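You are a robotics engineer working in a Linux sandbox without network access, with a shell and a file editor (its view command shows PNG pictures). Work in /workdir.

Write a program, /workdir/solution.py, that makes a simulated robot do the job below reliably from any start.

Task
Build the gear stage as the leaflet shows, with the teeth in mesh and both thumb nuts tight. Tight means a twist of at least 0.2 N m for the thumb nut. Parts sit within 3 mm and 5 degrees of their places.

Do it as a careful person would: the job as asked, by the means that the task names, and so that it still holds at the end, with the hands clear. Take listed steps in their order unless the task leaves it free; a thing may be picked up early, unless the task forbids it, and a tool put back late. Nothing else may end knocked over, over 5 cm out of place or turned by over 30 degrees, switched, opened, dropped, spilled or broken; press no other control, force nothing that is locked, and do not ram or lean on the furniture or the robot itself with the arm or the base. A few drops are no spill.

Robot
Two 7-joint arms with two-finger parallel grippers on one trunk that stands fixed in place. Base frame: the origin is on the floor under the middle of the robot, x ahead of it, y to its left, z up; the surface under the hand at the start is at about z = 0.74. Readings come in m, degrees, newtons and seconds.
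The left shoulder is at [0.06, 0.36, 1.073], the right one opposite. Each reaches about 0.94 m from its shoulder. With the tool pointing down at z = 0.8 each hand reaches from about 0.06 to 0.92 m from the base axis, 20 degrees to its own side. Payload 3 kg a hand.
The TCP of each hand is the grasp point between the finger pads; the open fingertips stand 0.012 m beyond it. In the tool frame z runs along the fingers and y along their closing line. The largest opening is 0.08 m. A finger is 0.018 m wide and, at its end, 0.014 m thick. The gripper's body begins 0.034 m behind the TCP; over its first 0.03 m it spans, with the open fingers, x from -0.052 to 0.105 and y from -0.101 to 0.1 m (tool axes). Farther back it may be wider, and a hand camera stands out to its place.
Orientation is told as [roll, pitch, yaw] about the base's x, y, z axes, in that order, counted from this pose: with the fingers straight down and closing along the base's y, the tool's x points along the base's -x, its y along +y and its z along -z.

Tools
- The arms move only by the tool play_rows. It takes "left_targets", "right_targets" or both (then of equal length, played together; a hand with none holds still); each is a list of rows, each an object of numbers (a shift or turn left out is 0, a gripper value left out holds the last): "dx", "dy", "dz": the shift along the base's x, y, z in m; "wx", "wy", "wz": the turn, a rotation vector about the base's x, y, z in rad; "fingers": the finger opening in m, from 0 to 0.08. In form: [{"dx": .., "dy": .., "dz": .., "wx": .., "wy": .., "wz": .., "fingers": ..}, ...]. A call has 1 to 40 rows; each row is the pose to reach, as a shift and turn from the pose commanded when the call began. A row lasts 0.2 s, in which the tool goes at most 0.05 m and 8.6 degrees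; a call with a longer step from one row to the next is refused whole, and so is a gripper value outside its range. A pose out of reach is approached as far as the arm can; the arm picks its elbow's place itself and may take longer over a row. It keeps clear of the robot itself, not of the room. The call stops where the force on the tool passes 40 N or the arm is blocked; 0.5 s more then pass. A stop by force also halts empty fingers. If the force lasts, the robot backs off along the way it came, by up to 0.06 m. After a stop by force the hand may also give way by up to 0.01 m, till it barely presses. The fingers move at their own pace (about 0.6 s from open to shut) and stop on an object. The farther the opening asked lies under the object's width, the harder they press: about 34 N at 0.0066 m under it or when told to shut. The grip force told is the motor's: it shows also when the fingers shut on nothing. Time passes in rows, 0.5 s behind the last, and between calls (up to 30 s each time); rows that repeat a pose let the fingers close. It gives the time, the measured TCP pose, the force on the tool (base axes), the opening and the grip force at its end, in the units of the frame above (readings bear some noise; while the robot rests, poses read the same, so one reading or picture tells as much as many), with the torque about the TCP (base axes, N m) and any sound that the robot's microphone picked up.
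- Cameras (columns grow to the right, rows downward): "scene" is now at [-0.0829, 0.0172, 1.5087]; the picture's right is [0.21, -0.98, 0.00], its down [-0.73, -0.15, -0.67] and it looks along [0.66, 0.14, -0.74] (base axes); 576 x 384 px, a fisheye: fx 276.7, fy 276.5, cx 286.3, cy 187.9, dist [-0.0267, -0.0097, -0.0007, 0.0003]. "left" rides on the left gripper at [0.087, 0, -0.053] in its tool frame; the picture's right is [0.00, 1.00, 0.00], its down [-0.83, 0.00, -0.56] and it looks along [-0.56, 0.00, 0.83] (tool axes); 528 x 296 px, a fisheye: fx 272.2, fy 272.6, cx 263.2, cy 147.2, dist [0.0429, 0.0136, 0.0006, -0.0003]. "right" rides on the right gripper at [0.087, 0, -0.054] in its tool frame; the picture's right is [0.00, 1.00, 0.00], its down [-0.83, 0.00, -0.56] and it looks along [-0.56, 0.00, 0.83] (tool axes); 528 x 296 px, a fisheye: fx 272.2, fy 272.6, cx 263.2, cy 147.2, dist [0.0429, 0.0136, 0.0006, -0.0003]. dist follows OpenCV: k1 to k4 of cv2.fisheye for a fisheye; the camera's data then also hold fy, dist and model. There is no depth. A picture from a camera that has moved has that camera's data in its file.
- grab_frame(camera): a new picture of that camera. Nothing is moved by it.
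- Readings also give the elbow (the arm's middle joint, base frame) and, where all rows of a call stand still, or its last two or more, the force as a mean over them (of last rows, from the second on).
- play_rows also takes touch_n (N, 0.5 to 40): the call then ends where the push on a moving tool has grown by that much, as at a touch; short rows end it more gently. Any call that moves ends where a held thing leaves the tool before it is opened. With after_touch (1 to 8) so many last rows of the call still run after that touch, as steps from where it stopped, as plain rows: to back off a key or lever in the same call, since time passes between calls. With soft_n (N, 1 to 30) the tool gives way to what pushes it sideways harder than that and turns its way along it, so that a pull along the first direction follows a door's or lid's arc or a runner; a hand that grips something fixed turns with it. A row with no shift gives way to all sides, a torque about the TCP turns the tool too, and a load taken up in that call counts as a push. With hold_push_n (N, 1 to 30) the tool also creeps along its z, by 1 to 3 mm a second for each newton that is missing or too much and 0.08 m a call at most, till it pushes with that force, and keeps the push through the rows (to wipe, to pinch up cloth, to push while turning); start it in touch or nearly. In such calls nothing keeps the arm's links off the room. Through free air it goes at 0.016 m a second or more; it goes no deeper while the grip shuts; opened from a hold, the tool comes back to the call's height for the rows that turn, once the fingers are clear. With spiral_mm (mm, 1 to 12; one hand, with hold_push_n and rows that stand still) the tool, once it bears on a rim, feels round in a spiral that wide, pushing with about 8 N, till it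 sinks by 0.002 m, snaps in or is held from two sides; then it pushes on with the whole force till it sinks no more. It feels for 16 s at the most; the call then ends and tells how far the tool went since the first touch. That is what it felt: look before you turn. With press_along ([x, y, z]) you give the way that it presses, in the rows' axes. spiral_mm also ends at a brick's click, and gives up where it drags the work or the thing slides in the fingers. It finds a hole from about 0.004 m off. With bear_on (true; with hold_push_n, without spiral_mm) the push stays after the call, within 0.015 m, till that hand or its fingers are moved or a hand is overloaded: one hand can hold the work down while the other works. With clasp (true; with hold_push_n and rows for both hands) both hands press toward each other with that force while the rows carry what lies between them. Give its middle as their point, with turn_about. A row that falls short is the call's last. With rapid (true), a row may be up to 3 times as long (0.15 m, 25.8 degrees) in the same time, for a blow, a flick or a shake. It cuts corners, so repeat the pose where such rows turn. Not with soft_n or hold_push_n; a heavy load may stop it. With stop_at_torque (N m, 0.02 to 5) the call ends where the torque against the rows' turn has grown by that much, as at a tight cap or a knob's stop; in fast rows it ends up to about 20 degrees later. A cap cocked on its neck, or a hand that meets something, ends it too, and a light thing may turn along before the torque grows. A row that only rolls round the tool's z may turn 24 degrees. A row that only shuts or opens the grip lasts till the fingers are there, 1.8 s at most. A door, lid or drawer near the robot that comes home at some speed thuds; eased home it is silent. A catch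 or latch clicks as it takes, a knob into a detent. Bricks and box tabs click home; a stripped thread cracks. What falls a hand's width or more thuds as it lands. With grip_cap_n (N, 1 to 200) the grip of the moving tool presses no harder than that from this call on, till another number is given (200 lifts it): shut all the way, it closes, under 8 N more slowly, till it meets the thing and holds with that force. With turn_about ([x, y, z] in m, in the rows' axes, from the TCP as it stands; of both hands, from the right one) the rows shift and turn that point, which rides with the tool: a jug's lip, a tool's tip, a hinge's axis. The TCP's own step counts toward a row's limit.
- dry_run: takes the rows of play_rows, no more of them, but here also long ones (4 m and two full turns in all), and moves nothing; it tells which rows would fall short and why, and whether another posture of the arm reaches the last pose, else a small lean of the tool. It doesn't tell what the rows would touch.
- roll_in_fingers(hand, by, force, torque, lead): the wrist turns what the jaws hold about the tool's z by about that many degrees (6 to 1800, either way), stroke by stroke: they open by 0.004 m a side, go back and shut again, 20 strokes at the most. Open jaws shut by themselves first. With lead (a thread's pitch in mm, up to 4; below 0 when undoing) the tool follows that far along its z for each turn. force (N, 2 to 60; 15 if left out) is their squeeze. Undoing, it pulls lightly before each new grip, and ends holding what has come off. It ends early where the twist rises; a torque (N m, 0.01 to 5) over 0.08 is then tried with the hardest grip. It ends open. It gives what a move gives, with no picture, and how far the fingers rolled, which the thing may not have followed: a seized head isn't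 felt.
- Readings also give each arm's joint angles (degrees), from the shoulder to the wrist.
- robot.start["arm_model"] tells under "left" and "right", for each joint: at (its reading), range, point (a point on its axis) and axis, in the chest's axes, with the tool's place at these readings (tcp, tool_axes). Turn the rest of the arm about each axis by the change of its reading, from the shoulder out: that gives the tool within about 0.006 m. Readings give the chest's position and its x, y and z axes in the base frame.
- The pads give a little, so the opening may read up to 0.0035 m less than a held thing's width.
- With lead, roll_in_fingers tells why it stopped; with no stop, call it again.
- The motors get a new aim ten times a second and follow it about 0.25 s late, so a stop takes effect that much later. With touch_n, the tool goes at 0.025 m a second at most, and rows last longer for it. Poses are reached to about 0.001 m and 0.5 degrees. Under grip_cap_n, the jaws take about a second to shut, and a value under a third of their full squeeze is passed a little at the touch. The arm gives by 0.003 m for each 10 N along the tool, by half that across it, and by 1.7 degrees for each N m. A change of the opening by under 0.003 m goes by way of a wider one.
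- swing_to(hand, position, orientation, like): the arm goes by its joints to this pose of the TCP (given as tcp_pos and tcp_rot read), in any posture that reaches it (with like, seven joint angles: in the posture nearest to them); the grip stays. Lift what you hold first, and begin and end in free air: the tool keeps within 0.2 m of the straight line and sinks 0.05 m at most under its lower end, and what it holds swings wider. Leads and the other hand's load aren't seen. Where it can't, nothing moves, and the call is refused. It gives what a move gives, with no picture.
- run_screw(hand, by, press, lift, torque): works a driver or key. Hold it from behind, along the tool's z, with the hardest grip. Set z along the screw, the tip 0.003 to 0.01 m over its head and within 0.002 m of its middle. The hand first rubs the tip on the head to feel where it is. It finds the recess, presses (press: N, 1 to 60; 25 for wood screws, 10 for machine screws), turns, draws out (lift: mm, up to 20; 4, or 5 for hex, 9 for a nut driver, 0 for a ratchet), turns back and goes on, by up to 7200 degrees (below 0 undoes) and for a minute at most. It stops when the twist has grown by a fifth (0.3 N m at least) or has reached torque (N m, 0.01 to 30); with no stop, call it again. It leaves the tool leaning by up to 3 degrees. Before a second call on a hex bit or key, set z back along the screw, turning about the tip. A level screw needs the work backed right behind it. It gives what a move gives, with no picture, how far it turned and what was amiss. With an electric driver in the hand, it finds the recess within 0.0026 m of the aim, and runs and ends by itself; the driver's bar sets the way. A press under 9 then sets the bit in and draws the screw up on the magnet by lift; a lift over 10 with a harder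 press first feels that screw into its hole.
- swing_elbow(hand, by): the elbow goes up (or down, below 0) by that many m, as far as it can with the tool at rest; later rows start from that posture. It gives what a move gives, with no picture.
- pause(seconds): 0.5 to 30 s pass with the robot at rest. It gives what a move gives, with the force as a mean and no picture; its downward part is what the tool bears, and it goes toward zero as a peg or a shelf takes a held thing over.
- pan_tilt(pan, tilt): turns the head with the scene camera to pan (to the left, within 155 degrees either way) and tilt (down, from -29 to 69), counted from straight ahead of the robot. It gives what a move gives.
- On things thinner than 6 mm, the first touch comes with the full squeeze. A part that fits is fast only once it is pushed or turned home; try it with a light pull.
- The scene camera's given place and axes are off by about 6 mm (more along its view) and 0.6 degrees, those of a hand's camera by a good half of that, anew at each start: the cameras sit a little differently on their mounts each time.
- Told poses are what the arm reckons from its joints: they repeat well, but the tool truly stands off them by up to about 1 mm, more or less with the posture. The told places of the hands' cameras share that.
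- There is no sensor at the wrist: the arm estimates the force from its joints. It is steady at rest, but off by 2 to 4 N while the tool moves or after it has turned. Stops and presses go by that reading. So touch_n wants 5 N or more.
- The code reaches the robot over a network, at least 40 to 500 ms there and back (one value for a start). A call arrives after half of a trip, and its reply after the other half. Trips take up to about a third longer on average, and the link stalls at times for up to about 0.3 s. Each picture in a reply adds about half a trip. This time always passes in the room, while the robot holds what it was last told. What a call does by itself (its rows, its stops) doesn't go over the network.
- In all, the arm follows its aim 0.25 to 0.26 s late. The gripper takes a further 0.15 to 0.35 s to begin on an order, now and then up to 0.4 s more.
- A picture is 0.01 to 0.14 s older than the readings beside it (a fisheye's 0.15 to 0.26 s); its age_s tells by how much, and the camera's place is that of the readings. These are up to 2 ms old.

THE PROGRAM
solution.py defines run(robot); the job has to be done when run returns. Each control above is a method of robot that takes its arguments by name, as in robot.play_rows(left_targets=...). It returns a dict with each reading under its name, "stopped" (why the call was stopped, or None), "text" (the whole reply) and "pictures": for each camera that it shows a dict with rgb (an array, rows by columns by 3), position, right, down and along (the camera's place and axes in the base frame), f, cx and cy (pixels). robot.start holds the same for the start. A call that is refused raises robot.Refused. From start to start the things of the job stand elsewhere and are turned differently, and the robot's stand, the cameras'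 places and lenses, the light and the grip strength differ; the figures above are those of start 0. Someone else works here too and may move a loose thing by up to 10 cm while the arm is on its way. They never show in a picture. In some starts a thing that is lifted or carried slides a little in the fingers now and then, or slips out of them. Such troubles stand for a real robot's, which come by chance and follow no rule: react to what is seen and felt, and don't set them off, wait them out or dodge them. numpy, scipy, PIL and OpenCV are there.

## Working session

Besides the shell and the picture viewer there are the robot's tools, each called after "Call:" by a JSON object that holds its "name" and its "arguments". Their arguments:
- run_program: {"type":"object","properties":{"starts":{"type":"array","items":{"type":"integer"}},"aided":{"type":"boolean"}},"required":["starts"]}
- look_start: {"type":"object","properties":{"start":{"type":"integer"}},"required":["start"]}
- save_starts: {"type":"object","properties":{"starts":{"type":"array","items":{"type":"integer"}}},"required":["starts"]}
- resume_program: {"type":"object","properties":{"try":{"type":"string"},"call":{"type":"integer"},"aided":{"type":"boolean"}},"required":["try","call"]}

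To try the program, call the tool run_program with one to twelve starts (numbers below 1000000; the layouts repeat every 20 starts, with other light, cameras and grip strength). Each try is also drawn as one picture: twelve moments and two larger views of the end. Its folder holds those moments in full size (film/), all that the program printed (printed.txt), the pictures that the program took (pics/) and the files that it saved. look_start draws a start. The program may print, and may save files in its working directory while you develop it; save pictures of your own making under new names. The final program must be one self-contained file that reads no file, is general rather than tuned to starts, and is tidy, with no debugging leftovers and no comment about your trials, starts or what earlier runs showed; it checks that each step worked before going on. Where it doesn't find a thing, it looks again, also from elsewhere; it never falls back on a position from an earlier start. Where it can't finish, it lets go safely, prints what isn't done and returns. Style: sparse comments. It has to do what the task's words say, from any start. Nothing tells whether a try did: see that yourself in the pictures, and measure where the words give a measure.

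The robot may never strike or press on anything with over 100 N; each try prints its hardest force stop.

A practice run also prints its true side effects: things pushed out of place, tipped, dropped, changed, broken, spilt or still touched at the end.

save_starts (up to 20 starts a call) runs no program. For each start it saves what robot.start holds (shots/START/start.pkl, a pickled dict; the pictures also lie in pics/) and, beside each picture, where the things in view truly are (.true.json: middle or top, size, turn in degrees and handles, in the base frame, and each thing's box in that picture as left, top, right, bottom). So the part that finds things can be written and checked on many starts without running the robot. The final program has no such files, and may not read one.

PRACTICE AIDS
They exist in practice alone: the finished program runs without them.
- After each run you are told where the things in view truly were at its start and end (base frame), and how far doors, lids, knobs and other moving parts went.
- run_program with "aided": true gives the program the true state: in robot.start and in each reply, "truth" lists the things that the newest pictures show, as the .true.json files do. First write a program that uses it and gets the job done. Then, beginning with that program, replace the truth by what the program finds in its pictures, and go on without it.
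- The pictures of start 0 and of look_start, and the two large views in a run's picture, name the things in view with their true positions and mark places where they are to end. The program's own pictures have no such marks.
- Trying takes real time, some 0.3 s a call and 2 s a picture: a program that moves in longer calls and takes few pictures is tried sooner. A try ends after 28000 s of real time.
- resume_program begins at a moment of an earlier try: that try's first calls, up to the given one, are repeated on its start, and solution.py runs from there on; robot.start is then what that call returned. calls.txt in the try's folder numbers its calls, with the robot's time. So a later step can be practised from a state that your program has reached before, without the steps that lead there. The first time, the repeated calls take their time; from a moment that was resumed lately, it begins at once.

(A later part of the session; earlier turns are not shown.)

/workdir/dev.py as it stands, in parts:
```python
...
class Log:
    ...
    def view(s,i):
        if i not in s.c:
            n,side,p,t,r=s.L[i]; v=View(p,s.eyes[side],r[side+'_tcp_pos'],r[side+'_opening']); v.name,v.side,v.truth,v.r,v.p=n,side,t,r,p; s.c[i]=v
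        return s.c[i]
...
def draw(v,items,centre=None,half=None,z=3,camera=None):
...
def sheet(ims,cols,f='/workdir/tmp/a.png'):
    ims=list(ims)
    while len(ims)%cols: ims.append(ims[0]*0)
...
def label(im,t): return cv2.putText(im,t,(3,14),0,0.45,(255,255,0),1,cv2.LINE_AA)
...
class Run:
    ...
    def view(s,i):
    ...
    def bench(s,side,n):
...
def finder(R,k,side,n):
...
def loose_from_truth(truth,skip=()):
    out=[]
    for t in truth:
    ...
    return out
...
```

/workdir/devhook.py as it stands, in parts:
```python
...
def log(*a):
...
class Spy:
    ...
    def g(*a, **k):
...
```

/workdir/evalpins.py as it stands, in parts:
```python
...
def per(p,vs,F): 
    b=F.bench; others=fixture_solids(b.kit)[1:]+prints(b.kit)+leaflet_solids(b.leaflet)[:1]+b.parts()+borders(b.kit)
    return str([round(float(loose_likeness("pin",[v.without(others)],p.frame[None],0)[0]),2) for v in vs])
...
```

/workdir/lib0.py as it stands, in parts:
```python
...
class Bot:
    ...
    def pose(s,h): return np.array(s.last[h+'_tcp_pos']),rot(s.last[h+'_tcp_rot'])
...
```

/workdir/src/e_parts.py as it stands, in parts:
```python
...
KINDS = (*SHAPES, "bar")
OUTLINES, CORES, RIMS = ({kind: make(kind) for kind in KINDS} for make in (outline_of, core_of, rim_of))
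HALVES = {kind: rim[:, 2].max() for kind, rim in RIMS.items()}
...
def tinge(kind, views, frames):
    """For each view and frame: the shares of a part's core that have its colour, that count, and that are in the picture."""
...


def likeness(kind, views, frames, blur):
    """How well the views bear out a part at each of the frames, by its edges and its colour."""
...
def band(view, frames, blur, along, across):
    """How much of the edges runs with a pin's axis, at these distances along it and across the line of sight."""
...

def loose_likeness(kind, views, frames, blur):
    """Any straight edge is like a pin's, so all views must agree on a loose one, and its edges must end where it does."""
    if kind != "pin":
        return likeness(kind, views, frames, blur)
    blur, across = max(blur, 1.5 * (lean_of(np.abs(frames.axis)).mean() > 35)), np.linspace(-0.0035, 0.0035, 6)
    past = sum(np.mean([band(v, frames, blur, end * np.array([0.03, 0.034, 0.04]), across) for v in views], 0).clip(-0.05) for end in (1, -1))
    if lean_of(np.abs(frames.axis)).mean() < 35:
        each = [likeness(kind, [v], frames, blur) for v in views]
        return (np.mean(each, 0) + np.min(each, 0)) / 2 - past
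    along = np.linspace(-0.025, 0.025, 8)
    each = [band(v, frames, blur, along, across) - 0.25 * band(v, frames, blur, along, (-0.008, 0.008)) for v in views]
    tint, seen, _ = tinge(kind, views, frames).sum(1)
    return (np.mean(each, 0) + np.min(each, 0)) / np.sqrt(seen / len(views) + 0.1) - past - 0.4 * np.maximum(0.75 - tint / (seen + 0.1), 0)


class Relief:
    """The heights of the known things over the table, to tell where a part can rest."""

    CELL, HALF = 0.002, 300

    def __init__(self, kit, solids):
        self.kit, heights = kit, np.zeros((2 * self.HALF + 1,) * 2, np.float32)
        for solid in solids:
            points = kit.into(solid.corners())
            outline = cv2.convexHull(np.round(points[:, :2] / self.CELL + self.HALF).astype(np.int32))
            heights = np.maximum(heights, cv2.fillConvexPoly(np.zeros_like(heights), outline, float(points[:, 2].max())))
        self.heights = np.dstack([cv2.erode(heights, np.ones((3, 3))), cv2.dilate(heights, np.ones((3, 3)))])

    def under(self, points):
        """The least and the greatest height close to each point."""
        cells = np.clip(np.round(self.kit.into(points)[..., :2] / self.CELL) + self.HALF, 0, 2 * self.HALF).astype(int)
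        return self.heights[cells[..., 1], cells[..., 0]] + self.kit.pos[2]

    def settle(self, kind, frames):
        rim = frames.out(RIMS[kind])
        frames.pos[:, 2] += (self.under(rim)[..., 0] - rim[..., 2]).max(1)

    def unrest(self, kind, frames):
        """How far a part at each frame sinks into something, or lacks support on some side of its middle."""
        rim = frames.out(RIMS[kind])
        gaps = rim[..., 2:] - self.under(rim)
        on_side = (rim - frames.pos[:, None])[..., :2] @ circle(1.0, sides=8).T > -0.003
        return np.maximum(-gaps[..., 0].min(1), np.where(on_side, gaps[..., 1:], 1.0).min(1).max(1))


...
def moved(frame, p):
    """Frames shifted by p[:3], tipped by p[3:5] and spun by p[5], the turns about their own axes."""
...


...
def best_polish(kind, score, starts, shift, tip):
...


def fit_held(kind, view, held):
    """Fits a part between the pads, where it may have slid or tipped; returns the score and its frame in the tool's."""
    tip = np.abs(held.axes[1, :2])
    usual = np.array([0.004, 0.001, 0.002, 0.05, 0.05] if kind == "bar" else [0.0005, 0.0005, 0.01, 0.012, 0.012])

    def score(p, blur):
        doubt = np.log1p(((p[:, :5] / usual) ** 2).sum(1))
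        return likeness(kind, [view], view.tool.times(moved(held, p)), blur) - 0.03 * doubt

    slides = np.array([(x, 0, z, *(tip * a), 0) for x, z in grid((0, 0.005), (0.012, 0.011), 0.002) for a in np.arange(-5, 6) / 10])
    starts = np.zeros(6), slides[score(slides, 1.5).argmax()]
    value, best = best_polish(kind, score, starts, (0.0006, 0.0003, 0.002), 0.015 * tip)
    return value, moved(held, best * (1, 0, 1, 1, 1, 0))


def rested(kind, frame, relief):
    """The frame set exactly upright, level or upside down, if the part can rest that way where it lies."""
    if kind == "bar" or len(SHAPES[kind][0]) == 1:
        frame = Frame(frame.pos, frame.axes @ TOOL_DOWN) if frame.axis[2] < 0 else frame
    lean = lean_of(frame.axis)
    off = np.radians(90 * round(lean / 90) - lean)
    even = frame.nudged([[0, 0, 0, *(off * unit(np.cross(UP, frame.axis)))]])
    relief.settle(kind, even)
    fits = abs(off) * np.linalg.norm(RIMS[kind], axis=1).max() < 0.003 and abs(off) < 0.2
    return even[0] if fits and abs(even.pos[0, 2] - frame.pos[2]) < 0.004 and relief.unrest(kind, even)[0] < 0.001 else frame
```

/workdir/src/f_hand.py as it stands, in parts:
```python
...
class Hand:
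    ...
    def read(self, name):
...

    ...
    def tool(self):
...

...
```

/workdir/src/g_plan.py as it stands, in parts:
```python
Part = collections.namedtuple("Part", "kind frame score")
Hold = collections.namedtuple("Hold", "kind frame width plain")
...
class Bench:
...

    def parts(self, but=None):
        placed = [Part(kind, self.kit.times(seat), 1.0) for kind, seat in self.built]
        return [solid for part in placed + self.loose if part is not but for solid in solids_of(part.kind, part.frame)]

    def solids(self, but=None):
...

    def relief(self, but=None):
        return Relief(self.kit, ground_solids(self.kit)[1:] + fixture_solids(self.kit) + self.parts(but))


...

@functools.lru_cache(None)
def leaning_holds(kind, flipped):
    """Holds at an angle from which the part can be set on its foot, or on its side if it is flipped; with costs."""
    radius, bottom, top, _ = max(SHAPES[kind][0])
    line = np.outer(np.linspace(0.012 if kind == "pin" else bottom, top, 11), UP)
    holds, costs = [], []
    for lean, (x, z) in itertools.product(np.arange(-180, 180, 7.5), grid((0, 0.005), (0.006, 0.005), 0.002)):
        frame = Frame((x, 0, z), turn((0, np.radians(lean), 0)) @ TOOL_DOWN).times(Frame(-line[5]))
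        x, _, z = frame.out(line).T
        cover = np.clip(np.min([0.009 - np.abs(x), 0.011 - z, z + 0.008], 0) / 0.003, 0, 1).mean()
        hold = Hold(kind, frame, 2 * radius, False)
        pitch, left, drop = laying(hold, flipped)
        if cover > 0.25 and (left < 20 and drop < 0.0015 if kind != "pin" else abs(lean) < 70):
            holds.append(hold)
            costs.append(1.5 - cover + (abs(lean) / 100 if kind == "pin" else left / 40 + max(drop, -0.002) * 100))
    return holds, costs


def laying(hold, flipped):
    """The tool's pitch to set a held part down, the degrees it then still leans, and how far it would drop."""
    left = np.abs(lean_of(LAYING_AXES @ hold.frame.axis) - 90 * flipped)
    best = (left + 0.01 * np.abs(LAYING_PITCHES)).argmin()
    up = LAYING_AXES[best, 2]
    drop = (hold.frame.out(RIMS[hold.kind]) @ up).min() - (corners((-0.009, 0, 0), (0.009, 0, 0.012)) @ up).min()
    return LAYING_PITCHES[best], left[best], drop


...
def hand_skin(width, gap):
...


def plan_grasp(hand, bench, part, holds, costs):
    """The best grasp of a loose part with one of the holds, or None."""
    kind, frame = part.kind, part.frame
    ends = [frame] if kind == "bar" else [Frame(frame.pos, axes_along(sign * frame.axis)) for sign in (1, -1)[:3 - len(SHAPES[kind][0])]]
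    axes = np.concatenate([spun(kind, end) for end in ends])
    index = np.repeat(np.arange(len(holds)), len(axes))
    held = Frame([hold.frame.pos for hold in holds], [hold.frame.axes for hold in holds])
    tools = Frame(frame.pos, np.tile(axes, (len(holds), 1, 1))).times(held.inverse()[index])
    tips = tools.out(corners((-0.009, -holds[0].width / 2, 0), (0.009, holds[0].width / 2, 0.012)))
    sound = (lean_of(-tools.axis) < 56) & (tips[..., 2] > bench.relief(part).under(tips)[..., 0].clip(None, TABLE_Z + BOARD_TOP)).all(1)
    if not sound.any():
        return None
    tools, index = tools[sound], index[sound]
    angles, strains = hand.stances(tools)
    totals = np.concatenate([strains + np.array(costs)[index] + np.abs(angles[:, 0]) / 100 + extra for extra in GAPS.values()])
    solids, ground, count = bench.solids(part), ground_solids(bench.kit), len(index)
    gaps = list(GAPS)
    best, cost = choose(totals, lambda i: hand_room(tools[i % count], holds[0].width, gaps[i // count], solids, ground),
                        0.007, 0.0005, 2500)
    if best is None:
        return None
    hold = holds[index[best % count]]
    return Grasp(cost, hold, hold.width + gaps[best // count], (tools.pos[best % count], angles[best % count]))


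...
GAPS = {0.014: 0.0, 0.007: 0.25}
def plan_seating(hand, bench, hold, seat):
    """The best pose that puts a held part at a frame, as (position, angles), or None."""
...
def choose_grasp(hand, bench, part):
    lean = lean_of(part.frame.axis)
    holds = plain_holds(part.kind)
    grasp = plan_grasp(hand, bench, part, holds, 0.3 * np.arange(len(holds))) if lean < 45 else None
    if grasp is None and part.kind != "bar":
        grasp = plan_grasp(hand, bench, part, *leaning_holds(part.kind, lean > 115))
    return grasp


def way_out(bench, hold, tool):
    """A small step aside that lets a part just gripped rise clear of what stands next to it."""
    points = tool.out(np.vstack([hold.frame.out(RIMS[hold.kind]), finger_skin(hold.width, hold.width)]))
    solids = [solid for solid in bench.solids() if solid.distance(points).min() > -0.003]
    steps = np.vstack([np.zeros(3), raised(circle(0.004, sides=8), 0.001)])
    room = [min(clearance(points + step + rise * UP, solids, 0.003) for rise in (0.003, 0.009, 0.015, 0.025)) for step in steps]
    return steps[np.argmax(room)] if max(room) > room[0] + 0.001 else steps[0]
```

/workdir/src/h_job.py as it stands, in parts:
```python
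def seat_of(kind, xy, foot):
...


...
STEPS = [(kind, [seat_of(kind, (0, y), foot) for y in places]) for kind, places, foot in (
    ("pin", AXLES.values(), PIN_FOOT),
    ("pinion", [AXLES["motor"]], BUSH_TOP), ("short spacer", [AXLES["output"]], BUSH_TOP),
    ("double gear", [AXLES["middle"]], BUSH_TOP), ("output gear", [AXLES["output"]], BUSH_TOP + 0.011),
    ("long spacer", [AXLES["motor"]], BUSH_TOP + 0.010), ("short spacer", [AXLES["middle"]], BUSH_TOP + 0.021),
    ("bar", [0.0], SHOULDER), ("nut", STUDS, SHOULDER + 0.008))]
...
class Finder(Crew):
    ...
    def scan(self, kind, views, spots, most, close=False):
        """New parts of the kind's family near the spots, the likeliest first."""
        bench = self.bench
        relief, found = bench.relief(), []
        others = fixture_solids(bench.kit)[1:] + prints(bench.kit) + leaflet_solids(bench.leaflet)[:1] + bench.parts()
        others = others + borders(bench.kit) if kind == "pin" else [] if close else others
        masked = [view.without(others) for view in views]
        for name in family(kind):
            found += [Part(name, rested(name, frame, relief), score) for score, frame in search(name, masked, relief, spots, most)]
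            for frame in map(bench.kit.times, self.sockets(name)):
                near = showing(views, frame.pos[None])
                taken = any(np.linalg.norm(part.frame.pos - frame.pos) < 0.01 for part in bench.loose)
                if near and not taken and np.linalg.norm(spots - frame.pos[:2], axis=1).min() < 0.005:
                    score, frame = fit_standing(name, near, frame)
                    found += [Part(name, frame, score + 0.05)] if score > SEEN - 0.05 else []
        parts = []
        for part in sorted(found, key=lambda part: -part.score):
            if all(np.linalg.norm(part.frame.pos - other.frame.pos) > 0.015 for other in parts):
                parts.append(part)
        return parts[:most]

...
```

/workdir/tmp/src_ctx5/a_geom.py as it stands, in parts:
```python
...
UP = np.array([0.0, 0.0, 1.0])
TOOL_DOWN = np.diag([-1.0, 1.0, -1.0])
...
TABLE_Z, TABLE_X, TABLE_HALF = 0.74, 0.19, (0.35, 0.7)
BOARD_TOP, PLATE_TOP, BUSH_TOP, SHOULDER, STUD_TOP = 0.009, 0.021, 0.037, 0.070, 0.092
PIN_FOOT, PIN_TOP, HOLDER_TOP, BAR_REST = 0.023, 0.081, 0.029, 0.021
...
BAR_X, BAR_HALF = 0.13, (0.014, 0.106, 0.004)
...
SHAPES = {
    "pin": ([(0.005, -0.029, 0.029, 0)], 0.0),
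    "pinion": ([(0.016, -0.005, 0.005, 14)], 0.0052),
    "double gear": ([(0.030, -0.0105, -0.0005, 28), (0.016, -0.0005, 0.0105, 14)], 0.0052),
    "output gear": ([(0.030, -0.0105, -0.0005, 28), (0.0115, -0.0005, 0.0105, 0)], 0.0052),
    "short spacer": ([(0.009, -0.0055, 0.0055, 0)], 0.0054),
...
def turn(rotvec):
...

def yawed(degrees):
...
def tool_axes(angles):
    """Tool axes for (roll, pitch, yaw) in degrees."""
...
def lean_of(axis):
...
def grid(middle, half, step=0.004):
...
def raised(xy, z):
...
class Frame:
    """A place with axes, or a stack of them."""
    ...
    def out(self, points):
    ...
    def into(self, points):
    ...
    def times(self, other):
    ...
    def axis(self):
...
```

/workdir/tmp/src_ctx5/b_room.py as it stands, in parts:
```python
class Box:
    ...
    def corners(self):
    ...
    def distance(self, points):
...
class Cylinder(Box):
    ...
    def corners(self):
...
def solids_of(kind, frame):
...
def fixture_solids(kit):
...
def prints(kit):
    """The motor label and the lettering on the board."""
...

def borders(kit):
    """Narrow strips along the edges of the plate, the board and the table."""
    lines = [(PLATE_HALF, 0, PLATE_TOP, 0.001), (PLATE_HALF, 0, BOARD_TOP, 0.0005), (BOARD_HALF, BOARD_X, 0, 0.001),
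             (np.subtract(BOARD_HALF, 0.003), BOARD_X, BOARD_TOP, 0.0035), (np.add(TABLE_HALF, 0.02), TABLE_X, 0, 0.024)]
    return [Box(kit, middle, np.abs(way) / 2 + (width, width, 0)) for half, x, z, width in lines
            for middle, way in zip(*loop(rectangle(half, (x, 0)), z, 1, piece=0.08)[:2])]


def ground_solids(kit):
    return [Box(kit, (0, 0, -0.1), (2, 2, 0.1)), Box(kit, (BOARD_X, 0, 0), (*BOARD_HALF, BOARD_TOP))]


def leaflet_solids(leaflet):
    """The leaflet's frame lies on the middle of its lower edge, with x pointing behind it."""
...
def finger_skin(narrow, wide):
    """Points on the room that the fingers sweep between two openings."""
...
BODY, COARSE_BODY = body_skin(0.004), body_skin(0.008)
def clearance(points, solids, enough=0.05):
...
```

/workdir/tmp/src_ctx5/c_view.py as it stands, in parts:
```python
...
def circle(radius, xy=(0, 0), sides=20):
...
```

```bash
cd /workdir && python3 - <<'E'
def sub(f, a, b, n=1):
    s = open(f).read(); assert s.count(a) >= 1, (f, a); open(f, 'w').write(s.replace(a, b, n))
def cut(f, a, b, new):
    s = open(f).read(); i, j = s.index(a), (s.index(b, s.index(a)) if b else len(s)); open(f, 'w').write(s[:i] + new + s[j:])
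cut('src/e_parts.py', 'def loose_likeness', 'class Relief', '''def loose_likeness(kind, views, frames, blur):
    """Any straight edge is like a pin's, so all views must agree on a loose one, and its edges must end where it does."""
    if kind != "pin":
        return likeness(kind, views, frames, blur)
    lying, across = np.abs(frames.axis[:, 2]).mean() < 0.8, np.linspace(-0.0035, 0.0035, 6)
    blur = max(blur, 1.5 * lying)
    past = sum(np.mean([band(v, frames, blur, np.multiply(end, (0.03, 0.034, 0.04)), across) for v in views], 0).clip(-0.05) for end in (1, -1))
    if lying:
        # A lying pin shows a band of gleams rather than an outline.
        along, (tint, seen, _) = np.linspace(-0.025, 0.025, 8), tinge(kind, views, frames).sum(1)
        each = [band(v, frames, blur, along, across) - 0.25 * band(v, frames, blur, along, (-0.008, 0.008)) for v in views]
        each = each / np.sqrt(seen / len(views) + 0.1) - 0.2 * np.maximum(0.75 - tint / (seen + 0.1), 0)
    else:
        each = [0.7 * likeness(kind, [v], frames, blur) for v in views]
    return (np.mean(each, 0) + np.min(each, 0) - past) * (0.7 if len(views) > 1 else 0.45)


''')
cut('src/b_room.py', 'def borders', 'def ground_solids', '')
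sub('src/g_plan.py', '''    def parts(self, but=None):
        placed = [Part(kind, self.kit.times(seat), 1.0) for kind, seat in self.built]
        return [solid for part in placed + self.loose if part is not but for solid in solids_of(part.kind, part.frame)]
''', '''    def parts(self, but=None, kinds=KINDS):
        parts = [Part(kind, self.kit.times(seat), 1.0) for kind, seat in self.built] + self.loose
        return [solid for part in parts if part is not but and part.kind in kinds for solid in solids_of(part.kind, part.frame)]
''')
sub('src/g_plan.py', '''    def relief(self, but=None):
        return Relief(self.kit, ground_solids(self.kit)[1:] + fixture_solids(self.kit) + self.parts(but))
''', '''    def relief(self, kind, but=None):
        """What a part of that kind may rest on; a pin can roll under the bar."""
        parts = self.parts(but, SHAPES if kind == "pin" else KINDS)
        return Relief(self.kit, ground_solids(self.kit)[1:] + fixture_solids(self.kit) + parts)
''')
sub('src/h_job.py', '''        relief, found = bench.relief(), []
        others = fixture_solids(bench.kit)[1:] + prints(bench.kit) + leaflet_solids(bench.leaflet)[:1] + bench.parts()
        others = others + borders(bench.kit) if kind == "pin" else [] if close else others
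        masked''', '''        relief, found = bench.relief(kind), []
        others = fixture_solids(bench.kit)[1:] + bench.parts() if kind == "pin" or not close else []
        others += [] if close else prints(bench.kit) + leaflet_solids(bench.leaflet)[:1]
        masked''')
E
sed -i 's/+borders(b.kit)//' evalpins.py; time python3 evalpins2.py;  python3 evalpins.py 2>&1 | cut -c1-150
```

```text
43 18 | 0.48 along -0.8 across  1.1 up -0.2 ang  3 | 0.48 along -0.7 across -0.4 up -0.2 ang  1 | 0.47 along -1.4 across  0.6 up -0.2 ang  2 | 0.47 along -0.9 across  0.4 up -0.2 ang  2 
43 23 | 0.50 along -0.1 across -0.4 up -0.2 ang  1 | 0.49 along  1.2 across -0.5 up -0.2 ang  0 | 0.49 along  0.2 across -0.2 up -0.2 ang  1 | 0.49 along  0.2 across -0.4 up -0.2 ang  0 
43 28 | 0.22 along -5.6 across  0.9 up -4.7 ang 12 | 0.21 along  0.8 across -1.6 up -0.2 ang  1 | 0.10 along -8.1 across  3.2 up -0.2 ang 14 | 0.18 along -0.2 across  3.0 up -2.3 ang 10 
49 18 | 0.50 along  0.4 across  1.0 up -0.2 ang  0 | 0.49 along -0.2 across  1.4 up -0.2 ang  0 | 0.49 along  0.1 across  1.1 up -0.2 ang  0 | 0.49 along  0.2 across  1.1 up -0.2 ang  0 
49 23 | 0.31 along  2.2 across  2.8 up -0.2 ang  2 | 0.25 along  1.2 across  2.9 up -0.2 ang  1 | 0.34 along  2.6 across  1.7 up -0.2 ang  1 | 0.27 along  2.3 across  2.6 up -0.2 ang  1 
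49 28 | 0.34 along -0.6 across  1.1 up -0.2 ang  1 | 0.33 along  0.7 across  2.3 up -0.2 ang  3 | 0.36 along  1.3 across  2.4 up -0.2 ang  2 | 0.32 along  0.6 across  2.0 up -0.2 ang  2 
52 18 | 0.45 along -0.8 across -0.7 up -0.2 ang  1 | 0.44 along -0.0 across -0.4 up -0.2 ang  0 | 0.41 along -0.8 across -0.4 up -0.2 ang  1 | 0.43 along -0.4 across -0.6 up -0.2 ang  1 
52 23 | 0.44 along -0.2 across  0.1 up -0.2 ang  2 | 0.42 along -0.3 across -0.3 up -0.2 ang  2 | 0.48 along  0.2 across  0.3 up -0.2 ang  1 | 0.44 along -0.3 across  0.0 up -0.2 ang  2 
52 28 | 0.60 along -0.0 across -0.1 up -0.2 ang  0 | 0.49 along -0.0 across -0.4 up -0.2 ang  0 | 0.48 along -0.0 across -0.5 up -0.2 ang  0 | 0.48 along -0.0 across -0.4 up -0.2 ang  0 
42 [31, 32] 2.9 
      0.34 [0.646, 0.063, 0.754] lean 90 TRUE [3.6 2.2 0.2] tilt 90[0.21, 0.21] 
      0.26 [0.619, 0.07, 0.778] lean 0 false[0.1, 0.21] 
      0.25 [0.463, -0.042, 0.752] lean 75 false[0.11, 0.17] 
      0.21 [0.733, 0.169, 0.754] lean 90 false[0.17, 0.05]
42 [59, 60] 2.9 
      0.33 [0.644, 0.06, 0.754] lean 90 TRUE [ 2.5 -1.1  0.2] tilt 90[0.27, 0.17] 
      0.24 [0.465, -0.039, 0.754] lean 69 false[0.15, 0.13] 
      0.21 [0.542, -0.085, 0.768] lean 78 false[0.09, 0.13] 
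      0.18 [0.398, 0.068, 0.745] lean 90 false[0.11, 0.08]
42 [53, 54] 3.0 
      0.52 [0.644, 0.062, 0.754] lean 90 TRUE [1.6 0.5 0.2] tilt 90[0.34, 0.33] 
      0.46 [0.689, 0.291, 0.791] lean 0 false[0.0, -0.0] 
      0.28 [0.546, 0.127, 0.766] lean 90 false[0.15, 0.19] 
      0.21 [0.735, -0.095, 0.754] lean 90 false[0.14, 0.13]
42 [66, 67] 1.5 
      0.35 [0.693, 0.287, 0.792] lean 0 false[0.0, 0.08] 
      0.17 [0.574, 0.021, 0.772] lean 77 false[0.17, -0.14] 
      0.15 [0.558, -0.021, 0.782] lean 90 false[0.14, -0.14]
43 [18, 19] 3.1 
      0.53 [0.551, -0.012, 0.754] lean 90 TRUE [-0.2 -0.5  0.2] tilt 90[0.34, 0.34] 
      0.24 [0.417, -0.07, 0.766] lean 90 false[0.14, 0.1] 
      0.21 [0.616, 0.177, 0.755] lean 83 false[0.21, -0.14] 
      0.20 [0.379, -0.112, 0.759] lean 81 false[0.16, 0.1]
43 [23, 24] 3.4 
      0.55 [0.564, -0.02, 0.754] lean 90 TRUE [0.1 0.2 0.2] tilt 90[0.34, 0.38] 
      0.51 [0.527, 0.031, 0.754] lean 90 TRUE [-0.1  0.5  0.2] tilt 90[0.31, 0.37] 
      0.27 [0.408, 0.179, 0.754] lean 90 false[0.13, 0.19] 
      0.23 [0.455, -0.131, 0.802] lean 0 false[-0.0, 0.0]
43 [28, 29] 3.2 
      0.29 [0.544, -0.051, 0.76] lean 77 false[0.18, 0.16] 
      0.27 [0.591, 0.039, 0.774] lean 0 false[0.0, -0.01] 
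      0.23 [0.376, -0.051, 0.754] lean 90 false[0.1, 0.16] 
      0.20 [0.42, -0.051, 0.766] lean 90 false[0.14, 0.11]
49 [18, 19] 3.4 
      0.50 [0.504, 0.134, 0.754] lean 90 TRUE [0.6 2.  0.2] tilt 90[0.31, 0.32] 
      0.30 [0.424, 0.126, 0.785] lean 46 false[0.2, 0.16] 
      0.21 [0.558, 0.332, 0.754] lean 90 false[0.11, 0.08] 
      0.21 [0.423, -0.085, 0.765] lean 70 false[0.14, 0.13]
49 [23, 24] 2.3 
      0.21 [0.501, 0.136, 0.754] lean 90 TRUE [-2.1  3.8  0.2] tilt 90[0.01, 0.2] 
      0.18 [0.755, 0.207, 0.745] lean 90 false[-0.14, 0.15]
49 [28, 29] 3.6 
      0.54 [0.493, 0.085, 0.754] lean 90 TRUE [-0.   0.9  0.2] tilt 90[0.34, 0.34] 
      0.37 [0.526, 0.122, 0.754] lean 90 TRUE [-0.7  2.9  0.2] tilt 90[0.2, 0.29] 
      0.20 [0.395, -0.083, 0.766] lean 90 false[0.15, 0.04] 
      0.18 [0.445, 0.1, 0.766] lean 90 false[0.08, 0.12]
52 [18, 19] 3.5 
      0.57 [0.501, 0.063, 0.754] lean 90 TRUE [-0.8  1.6  0.2] tilt 90[0.35, 0.36] 
      0.23 [0.446, 0.096, 0.766] lean 90 false[0.14, 0.11] 
      0.21 [0.418, 0.123, 0.772] lean 76 false[0.14, 0.07] 
      0.18 [0.323, 0.198, 0.755] lean 83 false[0.15, 0.06]
52 [23, 24] 3.3 
      0.51 [0.504, 0.061, 0.754] lean 90 TRUE [-0.5 -0.7  0.2] tilt 90[0.31, 0.38] 
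      0.48 [0.489, 0.044, 0.754] lean 90 TRUE [-1.1  0.   0.2] tilt 90[0.27, 0.34] 
      0.24 [0.394, 0.127, 0.766] lean 90 false[0.14, 0.11] 
      0.15 [0.584, 0.245, 0.754] lean 90 false[0.13, -0.14]
52 [28, 29] 3.5 
      0.55 [0.489, 0.043, 0.754] lean 90 TRUE [-0.8 -1.   0.2] tilt 90[0.35, 0.35] 
      0.55 [0.504, 0.06, 0.754] lean 90 TRUE [-0.8 -2.3  0.2] tilt 90[0.34, 0.39] 
      0.28 [0.395, 0.127, 0.766] lean 90 false[0.15, 0.2] 
      0.26 [0.417, 0.127, 0.766] lean 90 false[0.16, 0.16]
real	0m13.205s
user	0m13.226s
sys	0m0.270s
```

```bash
cd /workdir && python3 - <<'E'
def sub(f, a, b, n=1):
    s = open(f).read(); assert s.count(a) >= 1, (f, a); open(f, 'w').write(s.replace(a, b, n))
sub('src/e_parts.py', '''    past = sum(np.mean([band(v, frames, blur, np.multiply(end, (0.03, 0.034, 0.04)), across) for v in views], 0).clip(-0.05) for end in (1, -1))
''', '''    ends = np.mean([[band(v, frames, blur, np.multiply(end, (0.03, 0.034, 0.04)), across) for end in (1, -1)] for v in views], 0)
''')
sub('src/e_parts.py', '''np.min(each, 0) - past)''', '''np.min(each, 0) - 2 * ends.max(0).clip(-0.05))''')
E
python3 evalpins2.py | cut -c1-110;  python3 evalpins.py 2>&1 | awk '/^[0-9]/{printf "\n%s %s%s: ",$1,$2,$3; next} {printf "%s%s ",$1,($0~/TRUE/?"T":"f")}'
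```

```text
43 18 | 0.48 along -0.8 across  1.1 up -0.2 ang  3 | 0.48 along -0.6 across -0.4 up -0.2 ang  1 | 0.46 along -
43 23 | 0.50 along -0.1 across -0.5 up -0.2 ang  1 | 0.49 along  1.2 across -0.4 up -0.2 ang  0 | 0.49 along  
43 28 | 0.18 along -5.3 across  1.0 up -4.4 ang 11 | 0.04 along -8.6 across  3.1 up -4.6 ang 16 | 0.10 along -
49 18 | 0.49 along  0.5 across  0.7 up -0.2 ang  0 | 0.49 along -0.2 across  1.3 up -0.2 ang  0 | 0.49 along  
49 23 | 0.30 along  2.3 across  3.2 up -0.2 ang  1 | 0.24 along  2.8 across  2.7 up -0.2 ang  1 | 0.33 along  
49 28 | 0.32 along -1.1 across  2.3 up -0.2 ang  1 | 0.31 along  2.2 across  2.3 up -0.2 ang  5 | 0.34 along  
52 18 | 0.44 along -0.9 across -0.6 up -0.2 ang  2 | 0.41 along  0.2 across -0.4 up -0.2 ang  1 | 0.40 along -
52 23 | 0.42 along -0.1 across -0.0 up -0.2 ang  2 | 0.39 along -0.5 across -0.5 up -1.5 ang  5 | 0.45 along -
52 28 | 0.58 along -0.0 across -0.1 up -0.2 ang  0 | 0.47 along -0.0 across -0.4 up -0.3 ang  0 | 0.45 along -

42 [31,32]: 0.34T 0.26f 0.21f 0.20f 
42 [59,60]: 0.32T 0.22f 0.18f 0.15f 
42 [53,54]: 0.52T 0.46f 0.29f 0.19f 
42 [66,67]: 0.35f 0.16f 
43 [18,19]: 0.52T 0.22f 0.20f 0.19f 
43 [23,24]: 0.54T 0.51T 0.23f 0.22f 
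43 [28,29]: 0.27f 0.26T 0.25f 0.20f 
49 [18,19]: 0.49T 0.27f 0.18f 0.17f 
49 [23,24]: 0.19T 0.17f 
49 [28,29]: 0.54T 0.35T 0.16f 0.15f 
52 [18,19]: 0.57T 0.19f 0.19f 0.15f 
52 [23,24]: 0.50T 0.44T 0.23f 0.18f 
52 [28,29]: 0.55T 0.51T 0.28f 0.24f 
```

```bash
cd /workdir && cat > evalfalse.py <<'E'
exec(open('/workdir/dev.py').read())
kind=sys.argv[1]; out=[]
for d in sys.argv[2:]:
    R=Run(d); k=int(d.split('start')[1])
    truth=sum([p[3] for p in R.P[2:18]],[]); truth=list({(t['name'],round(t['centre'][0],2),round(t['centre'][1],2)):t for t in truth}.values())
    for a in (6,7,8,14,15,16):
        vs=[R.view(a),R.view(a+1)]; F=finder(R,k,vs[0].side,0); F.bench.loose=loose_from_truth(truth)
        for p in F.scan(kind,vs,grid(F.bench.kit.pos,(0.06,0.12),0.004),3,close=True):
            out.append((p.score,k,a,p,vs,F.bench.kit))
out.sort(key=lambda o:-o[0]); ims=[]
for s,k,a,p,vs,kit in out[:9]:
    print(k,a,round(s,2),np.round(kit.into(p.frame.pos),3).tolist(),round(float(lean_of(p.frame.axis))))
    ims+=[label(draw(v,[(OUTLINES[p.kind],p.frame)],p.frame.pos,70,z=2),'%d %d %.2f'%(k,a,s)) for v in vs]
sheet(ims,6); print(np.round([o[0] for o in out[:30]],2))
E
time python3 evalfalse.py pin 016_start40 016_start42 016_start51 016_start55
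```

```text
42 8 0.25 [0.001, -0.0, 0.062] 0
40 8 0.25 [0.0, -0.0, 0.053] 0
51 8 0.23 [-0.0, -0.0, 0.052] 0
40 7 0.23 [0.001, -0.001, 0.054] 0
42 16 0.22 [0.043, -0.07, 0.024] 84
42 8 0.21 [0.038, 0.032, 0.05] 0
51 8 0.2 [-0.018, 0.047, 0.026] 90
42 14 0.19 [-0.023, 0.033, 0.026] 90
51 16 0.19 [0.044, 0.06, 0.026] 90
[0.25 0.25 0.23 0.23 0.22 0.21 0.2  0.19 0.19 0.19 0.19 0.19 0.18 0.18 0.18 0.17 0.17 0.17 0.17 0.17 0.17 0.17 0.17 0.17 0.17 0.17 0.16 0.16 0.16 0.16]
real	0m44.013s
user	0m43.955s
sys	0m0.997s
```

View /workdir/tmp/a.png

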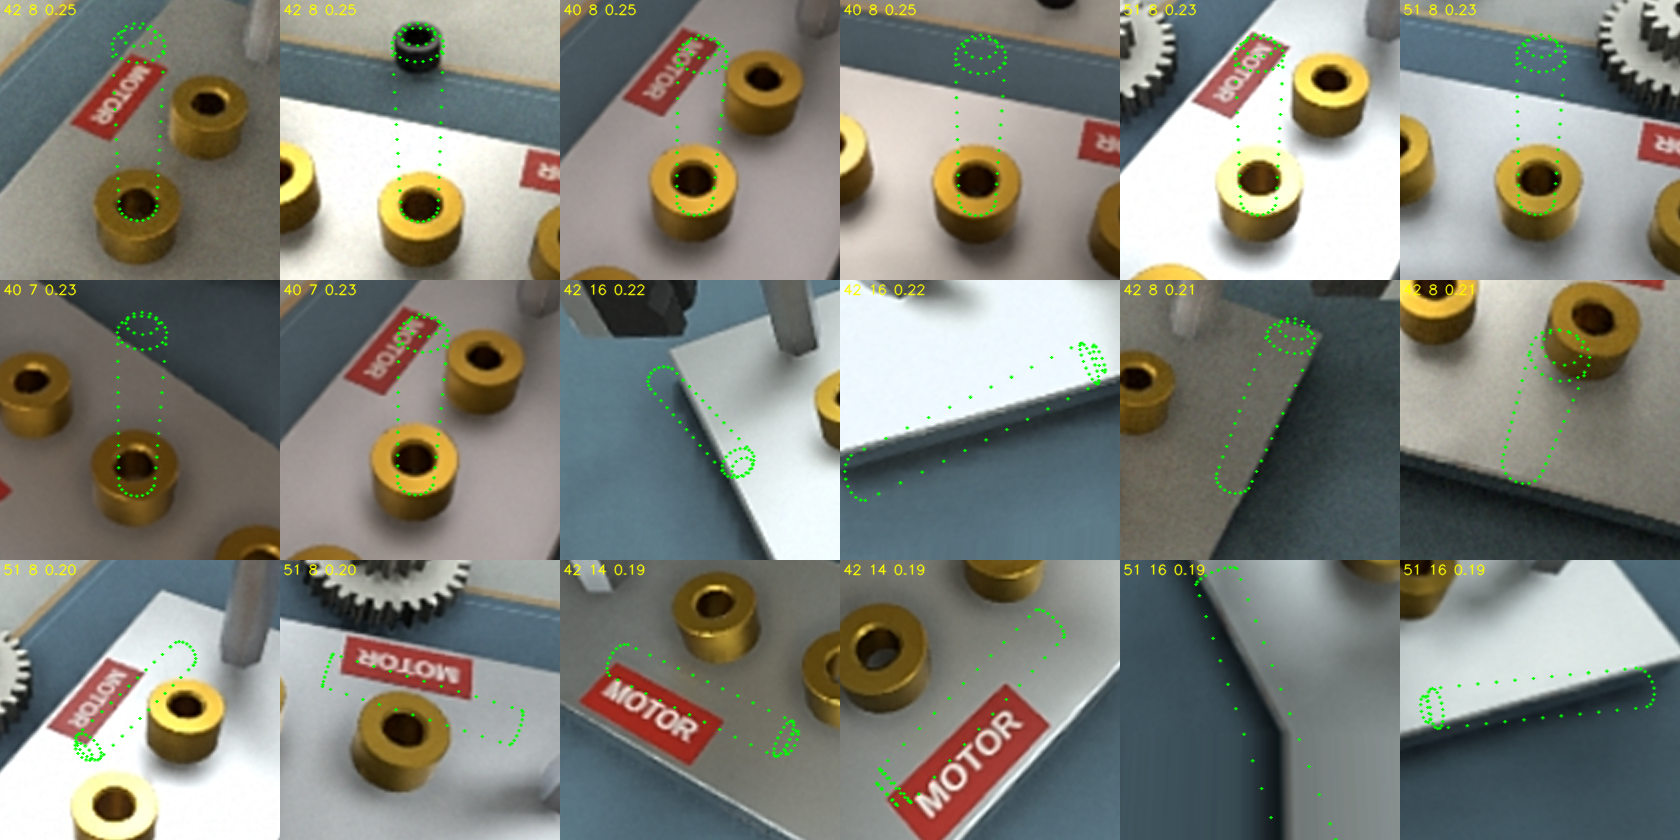

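```bash
cd /workdir && python3 - <<'E'
import glob,re,collections
S=collections.defaultdict(list); H=collections.defaultdict(list)
for f in sorted(glob.glob('runs/01[56]_*/log.txt')):
    L=open(f).read().split('\n')
    for i,l in enumerate(L):
        if l.startswith('DONE'):
            m=re.match(r'FIT_STANDING ([a-z ]+) (\d) ([-\d.]+)',L[i-1]); S[m.group(1)].append(float(m.group(3)))
        m=re.match(r'FIT_HELD ([a-z ]+) ([-\d.]+)',l)
        if m: H[m.group(1)].append(float(m.group(2)))
for k in S: print(k,'seated',' '.join('%.2f'%x for x in sorted(S[k])),'\n    held',' '.join('%.2f'%x for x in sorted(H[k])))
E
```

```text
pin seated 0.34 0.43 0.44 0.47 0.47 0.47 0.49 0.50 0.51 0.51 0.52 0.53 0.54 0.54 0.54 0.55 0.55 0.55 0.56 0.57 
    held 0.16 0.17 0.25 0.28 0.31 0.33 0.33 0.34 0.34 0.35 0.36 0.36 0.39 0.39 0.39 0.40 0.41 0.42 0.42 0.42 0.42 0.44 0.45 0.48 0.51 0.54
pinion seated 0.22 0.26 0.26 0.33 0.35 0.38 
    held 0.35 0.37 0.42 0.42 0.42 0.45
short spacer seated 0.13 0.15 0.15 0.20 0.20 0.21 0.26 0.28 0.28 0.32 0.38 
    held 0.18 0.23 0.24 0.24 0.25 0.28 0.29 0.30 0.30 0.30 0.35
double gear seated 0.32 0.37 0.37 0.43 0.44 0.45 
    held 0.07 0.10 0.19 0.20 0.24 0.25 0.25 0.28 0.29 0.31 0.33
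output gear seated 0.23 0.30 0.34 0.36 0.40 
    held 0.03 0.05 0.12 0.20 0.21 0.21 0.21 0.21 0.24 0.25 0.26
long spacer seated 0.19 0.22 0.22 0.25 0.32 
    held 0.19 0.25 0.27 0.27 0.27
bar seated 0.49 0.53 0.54 0.55 0.55 
    held 0.55 0.56 0.57 0.57 0.61 0.61 0.62
nut seated 0.38 0.39 0.40 0.41 0.42 0.43 0.44 0.45 0.47 0.47 
    held 0.31 0.32 0.33 0.37 0.37 0.37 0.39 0.39 0.39 0.41
```

```bash
cd /workdir && python3 - <<'E'
def sub(f, a, b, n=1):
    s = open(f).read(); assert s.count(a) >= 1, (f, a); open(f, 'w').write(s.replace(a, b, n))
def cut(f, a, b, new):
    s = open(f).read(); i, j = s.index(a), (s.index(b, s.index(a)) if b else len(s)); open(f, 'w').write(s[:i] + new + s[j:])
cut('src/g_plan.py', '@functools.lru_cache(None)\ndef leaning_holds', 'def laying(', '''@functools.lru_cache(None)
def leaning_holds(kind, flipped):
    """Holds at an angle from which the part can be set on its foot, or on its side if it is flipped; with costs."""
    radius, bottom, top, _ = max(SHAPES[kind][0])
    line = np.outer(np.linspace(bottom, top, 11), UP) if kind != "pin" else np.outer(np.linspace(0.006, 0.024, 11), UP)
    holds, costs = [], []
    for lean, (x, z) in itertools.product(np.arange(-180, 180, 7.5), grid((0, 0.005), (0.006, 0.005), 0.002)):
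        frame = Frame((x, 0, z), turn((0, np.radians(lean), 0)) @ TOOL_DOWN).times(Frame(-line[5]))
        x, _, z = frame.out(line).T
        cover = np.clip(np.min([0.009 - np.abs(x), 0.011 - z, z + 0.008], 0) / 0.003, 0, 1).mean()
        hold = Hold(kind, frame, 2 * radius, False)
        pitch, left, drop = laying(hold, flipped)
        if cover > 0.25 and (left < 20 and drop < 0.0015 if kind != "pin" else abs(lean) < 130):
            holds.append(hold)
            costs.append(1.5 - cover + (abs(lean) / 100 + 2 * (abs(lean) > 70) if kind == "pin" else left / 40 + max(drop, -0.002) * 100))
    return holds, costs


def end_holds(kind):
    """Holds by both ends, for a part that has rolled against something; with costs."""
    places = grid((0, 0.004), (0.006, 0.004), 0.002)
    holds = [Hold(kind, Frame((x, 0, z), turn((np.pi / 2, 0, 0))), 2 * HALVES[kind], False) for x, z in places]
    return holds, 100 * np.linalg.norm(places, axis=1)


''')
sub('src/g_plan.py', '''    tips = tools.out(corners((-0.009, -holds[0].width / 2, 0), (0.009, holds[0].width / 2, 0.012)))
    sound = (lean_of(-tools.axis) < 56) & (tips[..., 2] > bench.relief(part).under(tips)[..., 0].clip(None, TABLE_Z + BOARD_TOP)).all(1)
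    if not sound.any():
        return None
    tools, index = tools[sound], index[sound]
''', '''    relief, steep = bench.relief("pin", part), lean_of(-tools.axis) < 56
    tools, index, half = tools[steep], index[steep], holds[0].width / 2
    for skin in corners((-0.009, -half, 0), (0.009, half, 0.012)), hand_skin(round(holds[0].width, 4), min(GAPS))[::23]:
        points = tools.out(skin)
        clear = (points[..., 2] > relief.under(points)[..., 0] - 0.001).all(1)
        tools, index = tools[clear], index[clear]
    if not len(index):
        return None
''')
sub('src/g_plan.py', '''        grasp = plan_grasp(hand, bench, part, *leaning_holds(part.kind, lean > 115))
''', '''        grasp = plan_grasp(hand, bench, part, *leaning_holds(part.kind, lean > 115 and part.kind != "pin"))
    if grasp is None and lean > 45 and (part.kind == "pin" or "spacer" in part.kind):
        grasp = plan_grasp(hand, bench, part, *end_holds(part.kind))
''')
cut('src/g_plan.py', 'def way_out', None, '''def way_out(bench, hold, tool):
    """A step aside that lets a part just gripped rise clear of what stands next to it or over it."""
    points = tool.out(np.vstack([hold.frame.out(RIMS[hold.kind]), finger_skin(hold.width, hold.width)]))
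    solids = [solid for solid in bench.solids() if solid.distance(points).min() > -0.003]

    def room(step):
        return min(clearance(points + step + rise * UP, solids, 0.003) for rise in (0.003, 0.006, 0.01, 0.015, 0.025))

    def free(step):
        skin = np.vstack([points, tool.out(COARSE_BODY)])
        return min(clearance(skin + share * step, solids, 0.003) for share in np.linspace(0.1, 1, 10)) > -0.0015

    best = np.zeros(3)
    for reach in (0.004, 0.015, 0.03, 0.045, 0.06):
        step = max([step for step in raised(circle(reach, sides=12), 0.001) if free(step)] + [best], key=room)
        best = step if room(step) > room(best) + 0.001 else best
        if room(best) > (-0.001 if reach < 0.01 else 0.002):
            break
    return best
''')
sub('src/g_plan.py', '''    best = np.zeros(3)
    for reach in (0.004, 0.015, 0.03, 0.045, 0.06):
''', '''    best = np.zeros(3)
    for reach in (0.004, 0.015, 0.03, 0.045, 0.06) if room(best) < 0.002 else ():
''')
cut('src/e_parts.py', 'def fit_held', 'def rested', '''def fit_held(kind, view, held):
    """Fits a part between the pads, where it may have slid or tipped; returns the score and its frame in the tool's."""
    tip, slide = np.abs(held.axes[1, :2]), np.eye(6)
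    slide[:3, :3] = np.cross((0, 1, 0), -held.axis), (0, 1, 0), -held.axis
    usual = np.array([0.004, 0.001, 0.002, 0.05, 0.05] if kind == "bar" else [0.0005, 0.0005, 0.01, 0.012, 0.012])

    def score(p, blur):
        doubt = np.log1p(((p[:, :5] / usual) ** 2).sum(1))
        return likeness(kind, [view], view.tool.times(moved(held, p @ slide)), blur) - 0.03 * doubt

    slides = np.array([(x, 0, z, *(tip * a), 0) for x, z in grid((0, 0.005), (0.012, 0.011), 0.002) for a in np.arange(-5, 6) / 10])
    starts = np.zeros(6), slides[score(slides, 1.5).argmax()]
    value, best = best_polish(kind, score, starts, (0.0006, 0.0003, 0.002), 0.015 * tip)
    return value, moved(held, best * (1, 0, 1, 1, 1, 0) @ slide)


''')
E
cat > evalseat.py <<'E'
exec(open('/workdir/dev.py').read())
for d in ('016_start42','016_start40','016_start41'):
  R=Run(d); k=int(d[-2:])
  for side in ('left','right'):
    F=finder(R,k,side,0); b=F.bench; b.loose=[Part('bar', b.kit.times(seat_of("bar", (BAR_X, 0), BAR_REST)), 1.0)]
    out=[]
    for lean in (-67.5,-60,-52.5,-45,-37.5,37.5,45,52.5,60,67.5):
        h=Hold('pin',Frame((0,0,0.006), turn((0, np.radians(lean), 0)) @ TOOL_DOWN).times(Frame(-0.015*UP)),0.01,False); s=''
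        for seat in STEPS[0][1]:
            b.built=[('pin',o) for o in STEPS[0][1] if o is not seat]
            p=plan_seating(F.hand,b,h,b.kit.times(seat)); s+='-' if p is None else '+'
        out.append('%.0f%s(%s)'%(lean,s,p and round(p[1][1])))
    print(k,side,*out)
F=finder(R,k,'left',0); b=F.bench; b.loose=[Part('bar', b.kit.times(seat_of("bar", (BAR_X, 0), BAR_REST)), 1.0)]
for name,xyz,yaw in [('free',(0,0.2,.014),y) for y in (0,45,90,135)]+[('wall',(0.047,0,.014),90),('wall end',(0,0.1135,.014),0),('between',(0.08,0,.014),90),('between',(0.08,0,.014),0),('under bar',(0.112,0.0,.014),0),('under bar',(0.125,0.095,.014),40),('plate',(0.016,0.02,.026),90),('board edge',(-0.095,0.1,.005),90),('leaflet',(b.kit.into(b.leaflet.pos)[0]-0.005,b.kit.into(b.leaflet.pos)[1],.005),90+b.leaflet.yaw-b.kit.yaw)]:
    p=Part('pin',b.kit.times(Frame(xyz,yawed(yaw)@turn((0,np.pi/2,0)))),1.0); t=time.time(); g=choose_grasp(F.hand,b,p); t=time.time()-t
    print(name,yaw,'%.1f s'%t,g and (round(g.cost,2),g.hold.width,np.round(g.hold.frame.pos*1e3),round(float(lean_of(-g.hold.frame.axis))),g.pose[1].round(),'out',way_out(b,g.hold,Frame(g.pose[0],tool_axes(g.pose[1])))*1e3,plan_seating(F.hand,b,g.hold,b.kit.times(STEPS[0][1][0])) is not None))
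E
python3 evalseat.py
```

```text
42 left -68+++(68) -60+++(60) -52+++(53) -45+++(45) -38+++(38) 38+++(-37) 45+++(-45) 52+++(-53) 60+++(-60) 68---(None)
42 right -68+++(68) -60+++(60) -52+++(53) -45+++(45) -38+++(38) 38+++(-38) 45+++(-45) 52+++(-53) 60+++(-60) 68---(None)
40 left -68+++(68) -60+++(60) -52+++(53) -45+++(45) -38+++(38) 38+++(-38) 45+++(-45) 52+++(-53) 60+++(-60) 68---(None)
40 right -68+++(68) -60+++(60) -52+++(53) -45+++(45) -38+++(38) 38+++(-37) 45+++(-45) 52+++(-53) 60+++(-60) 68---(None)
41 left -68+++(68) -60+++(60) -52+++(53) -45+++(45) -38+++(38) 38+++(-37) 45+++(-45) 52+++(-53) 60+++(-60) 68---(None)
41 right -68+++(68) -60+++(60) -52+++(53) -45+++(45) -38+++(38) 38+++(-38) 45+++(-45) 52+++(-53) 60+++(-60) 68---(None)
free 0 1.4 s (np.float64(4.22), 0.01, array([14.,  0., 14.]), 75, array([-0., 15.,  0.]), 'out', array([0., 0., 0.]), False)
free 45 0.1 s (np.float64(3.73), 0.01, array([17.,  0.,  8.]), 90, array([ 0.,  0., 45.]), 'out', array([0., 0., 0.]), False)
free 90 0.1 s (np.float64(3.77), 0.01, array([17.,  0.,  8.]), 90, array([  0.,   0., -90.]), 'out', array([0., 0., 0.]), False)
free 135 0.1 s (np.float64(3.72), 0.01, array([17.,  0.,  8.]), 90, array([ -0.,   0., -45.]), 'out', array([0., 0., 0.]), False)
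wall 90 0.1 s (np.float64(1.56), np.float64(0.058), array([6., 0., 8.]), 90, array([-0.,  0.,  0.]), 'out', array([4.14, 0.  , 1.  ]), False)
wall end 0 0.0 s None
between 90 0.2 s (np.float64(3.88), 0.01, array([-17.,   0.,   8.]), 90, array([  0.,   0., -90.]), 'out', array([0., 0., 0.]), False)
between 0 0.1 s (np.float64(3.71), 0.01, array([-17.,   0.,   8.]), 90, array([ 0., -0.,  0.]), 'out', array([0., 0., 0.]), False)
under bar 0 0.1 s (np.float64(3.72), 0.01, array([-17.,   0.,   8.]), 90, array([ 0., -0.,  0.]), 'out', array([-31.06,   0.  ,   1.  ]), False)
under bar 40 1.3 s (np.float64(1.09), np.float64(0.058), array([-6.,  0.,  8.]), 90, array([  0.,   0., -50.]), 'out', array([-26.9 ,  15.53,   1.  ]), False)
plate 90 0.3 s None
board edge 90 0.0 s (np.float64(1.03), np.float64(0.058), array([-6.,  0.,  8.]), 90, array([-0.,  0.,  0.]), 'out', array([0., 0., 0.]), False)
leaflet 93.00218473226326 0.9 s None/workdir/evalseat.py:17: UserWarning: Gimbal lock detected. Setting third angle to zero since it is not possible to uniquely determine all angles.
  print(name,yaw,'%.1f s'%t,g and (round(g.cost,2),g.hold.width,np.round(g.hold.frame.pos*1e3),round(float(lean_of(-g.hold.frame.axis))),g.pose[1].round(),'out',way_out(b,g.hold,Frame(g.pose[0],tool_axes(g.pose[1])))*1e3,plan_seating(F.hand,b,g.hold,b.kit.times(STEPS[0][1][0])) is not None))
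```

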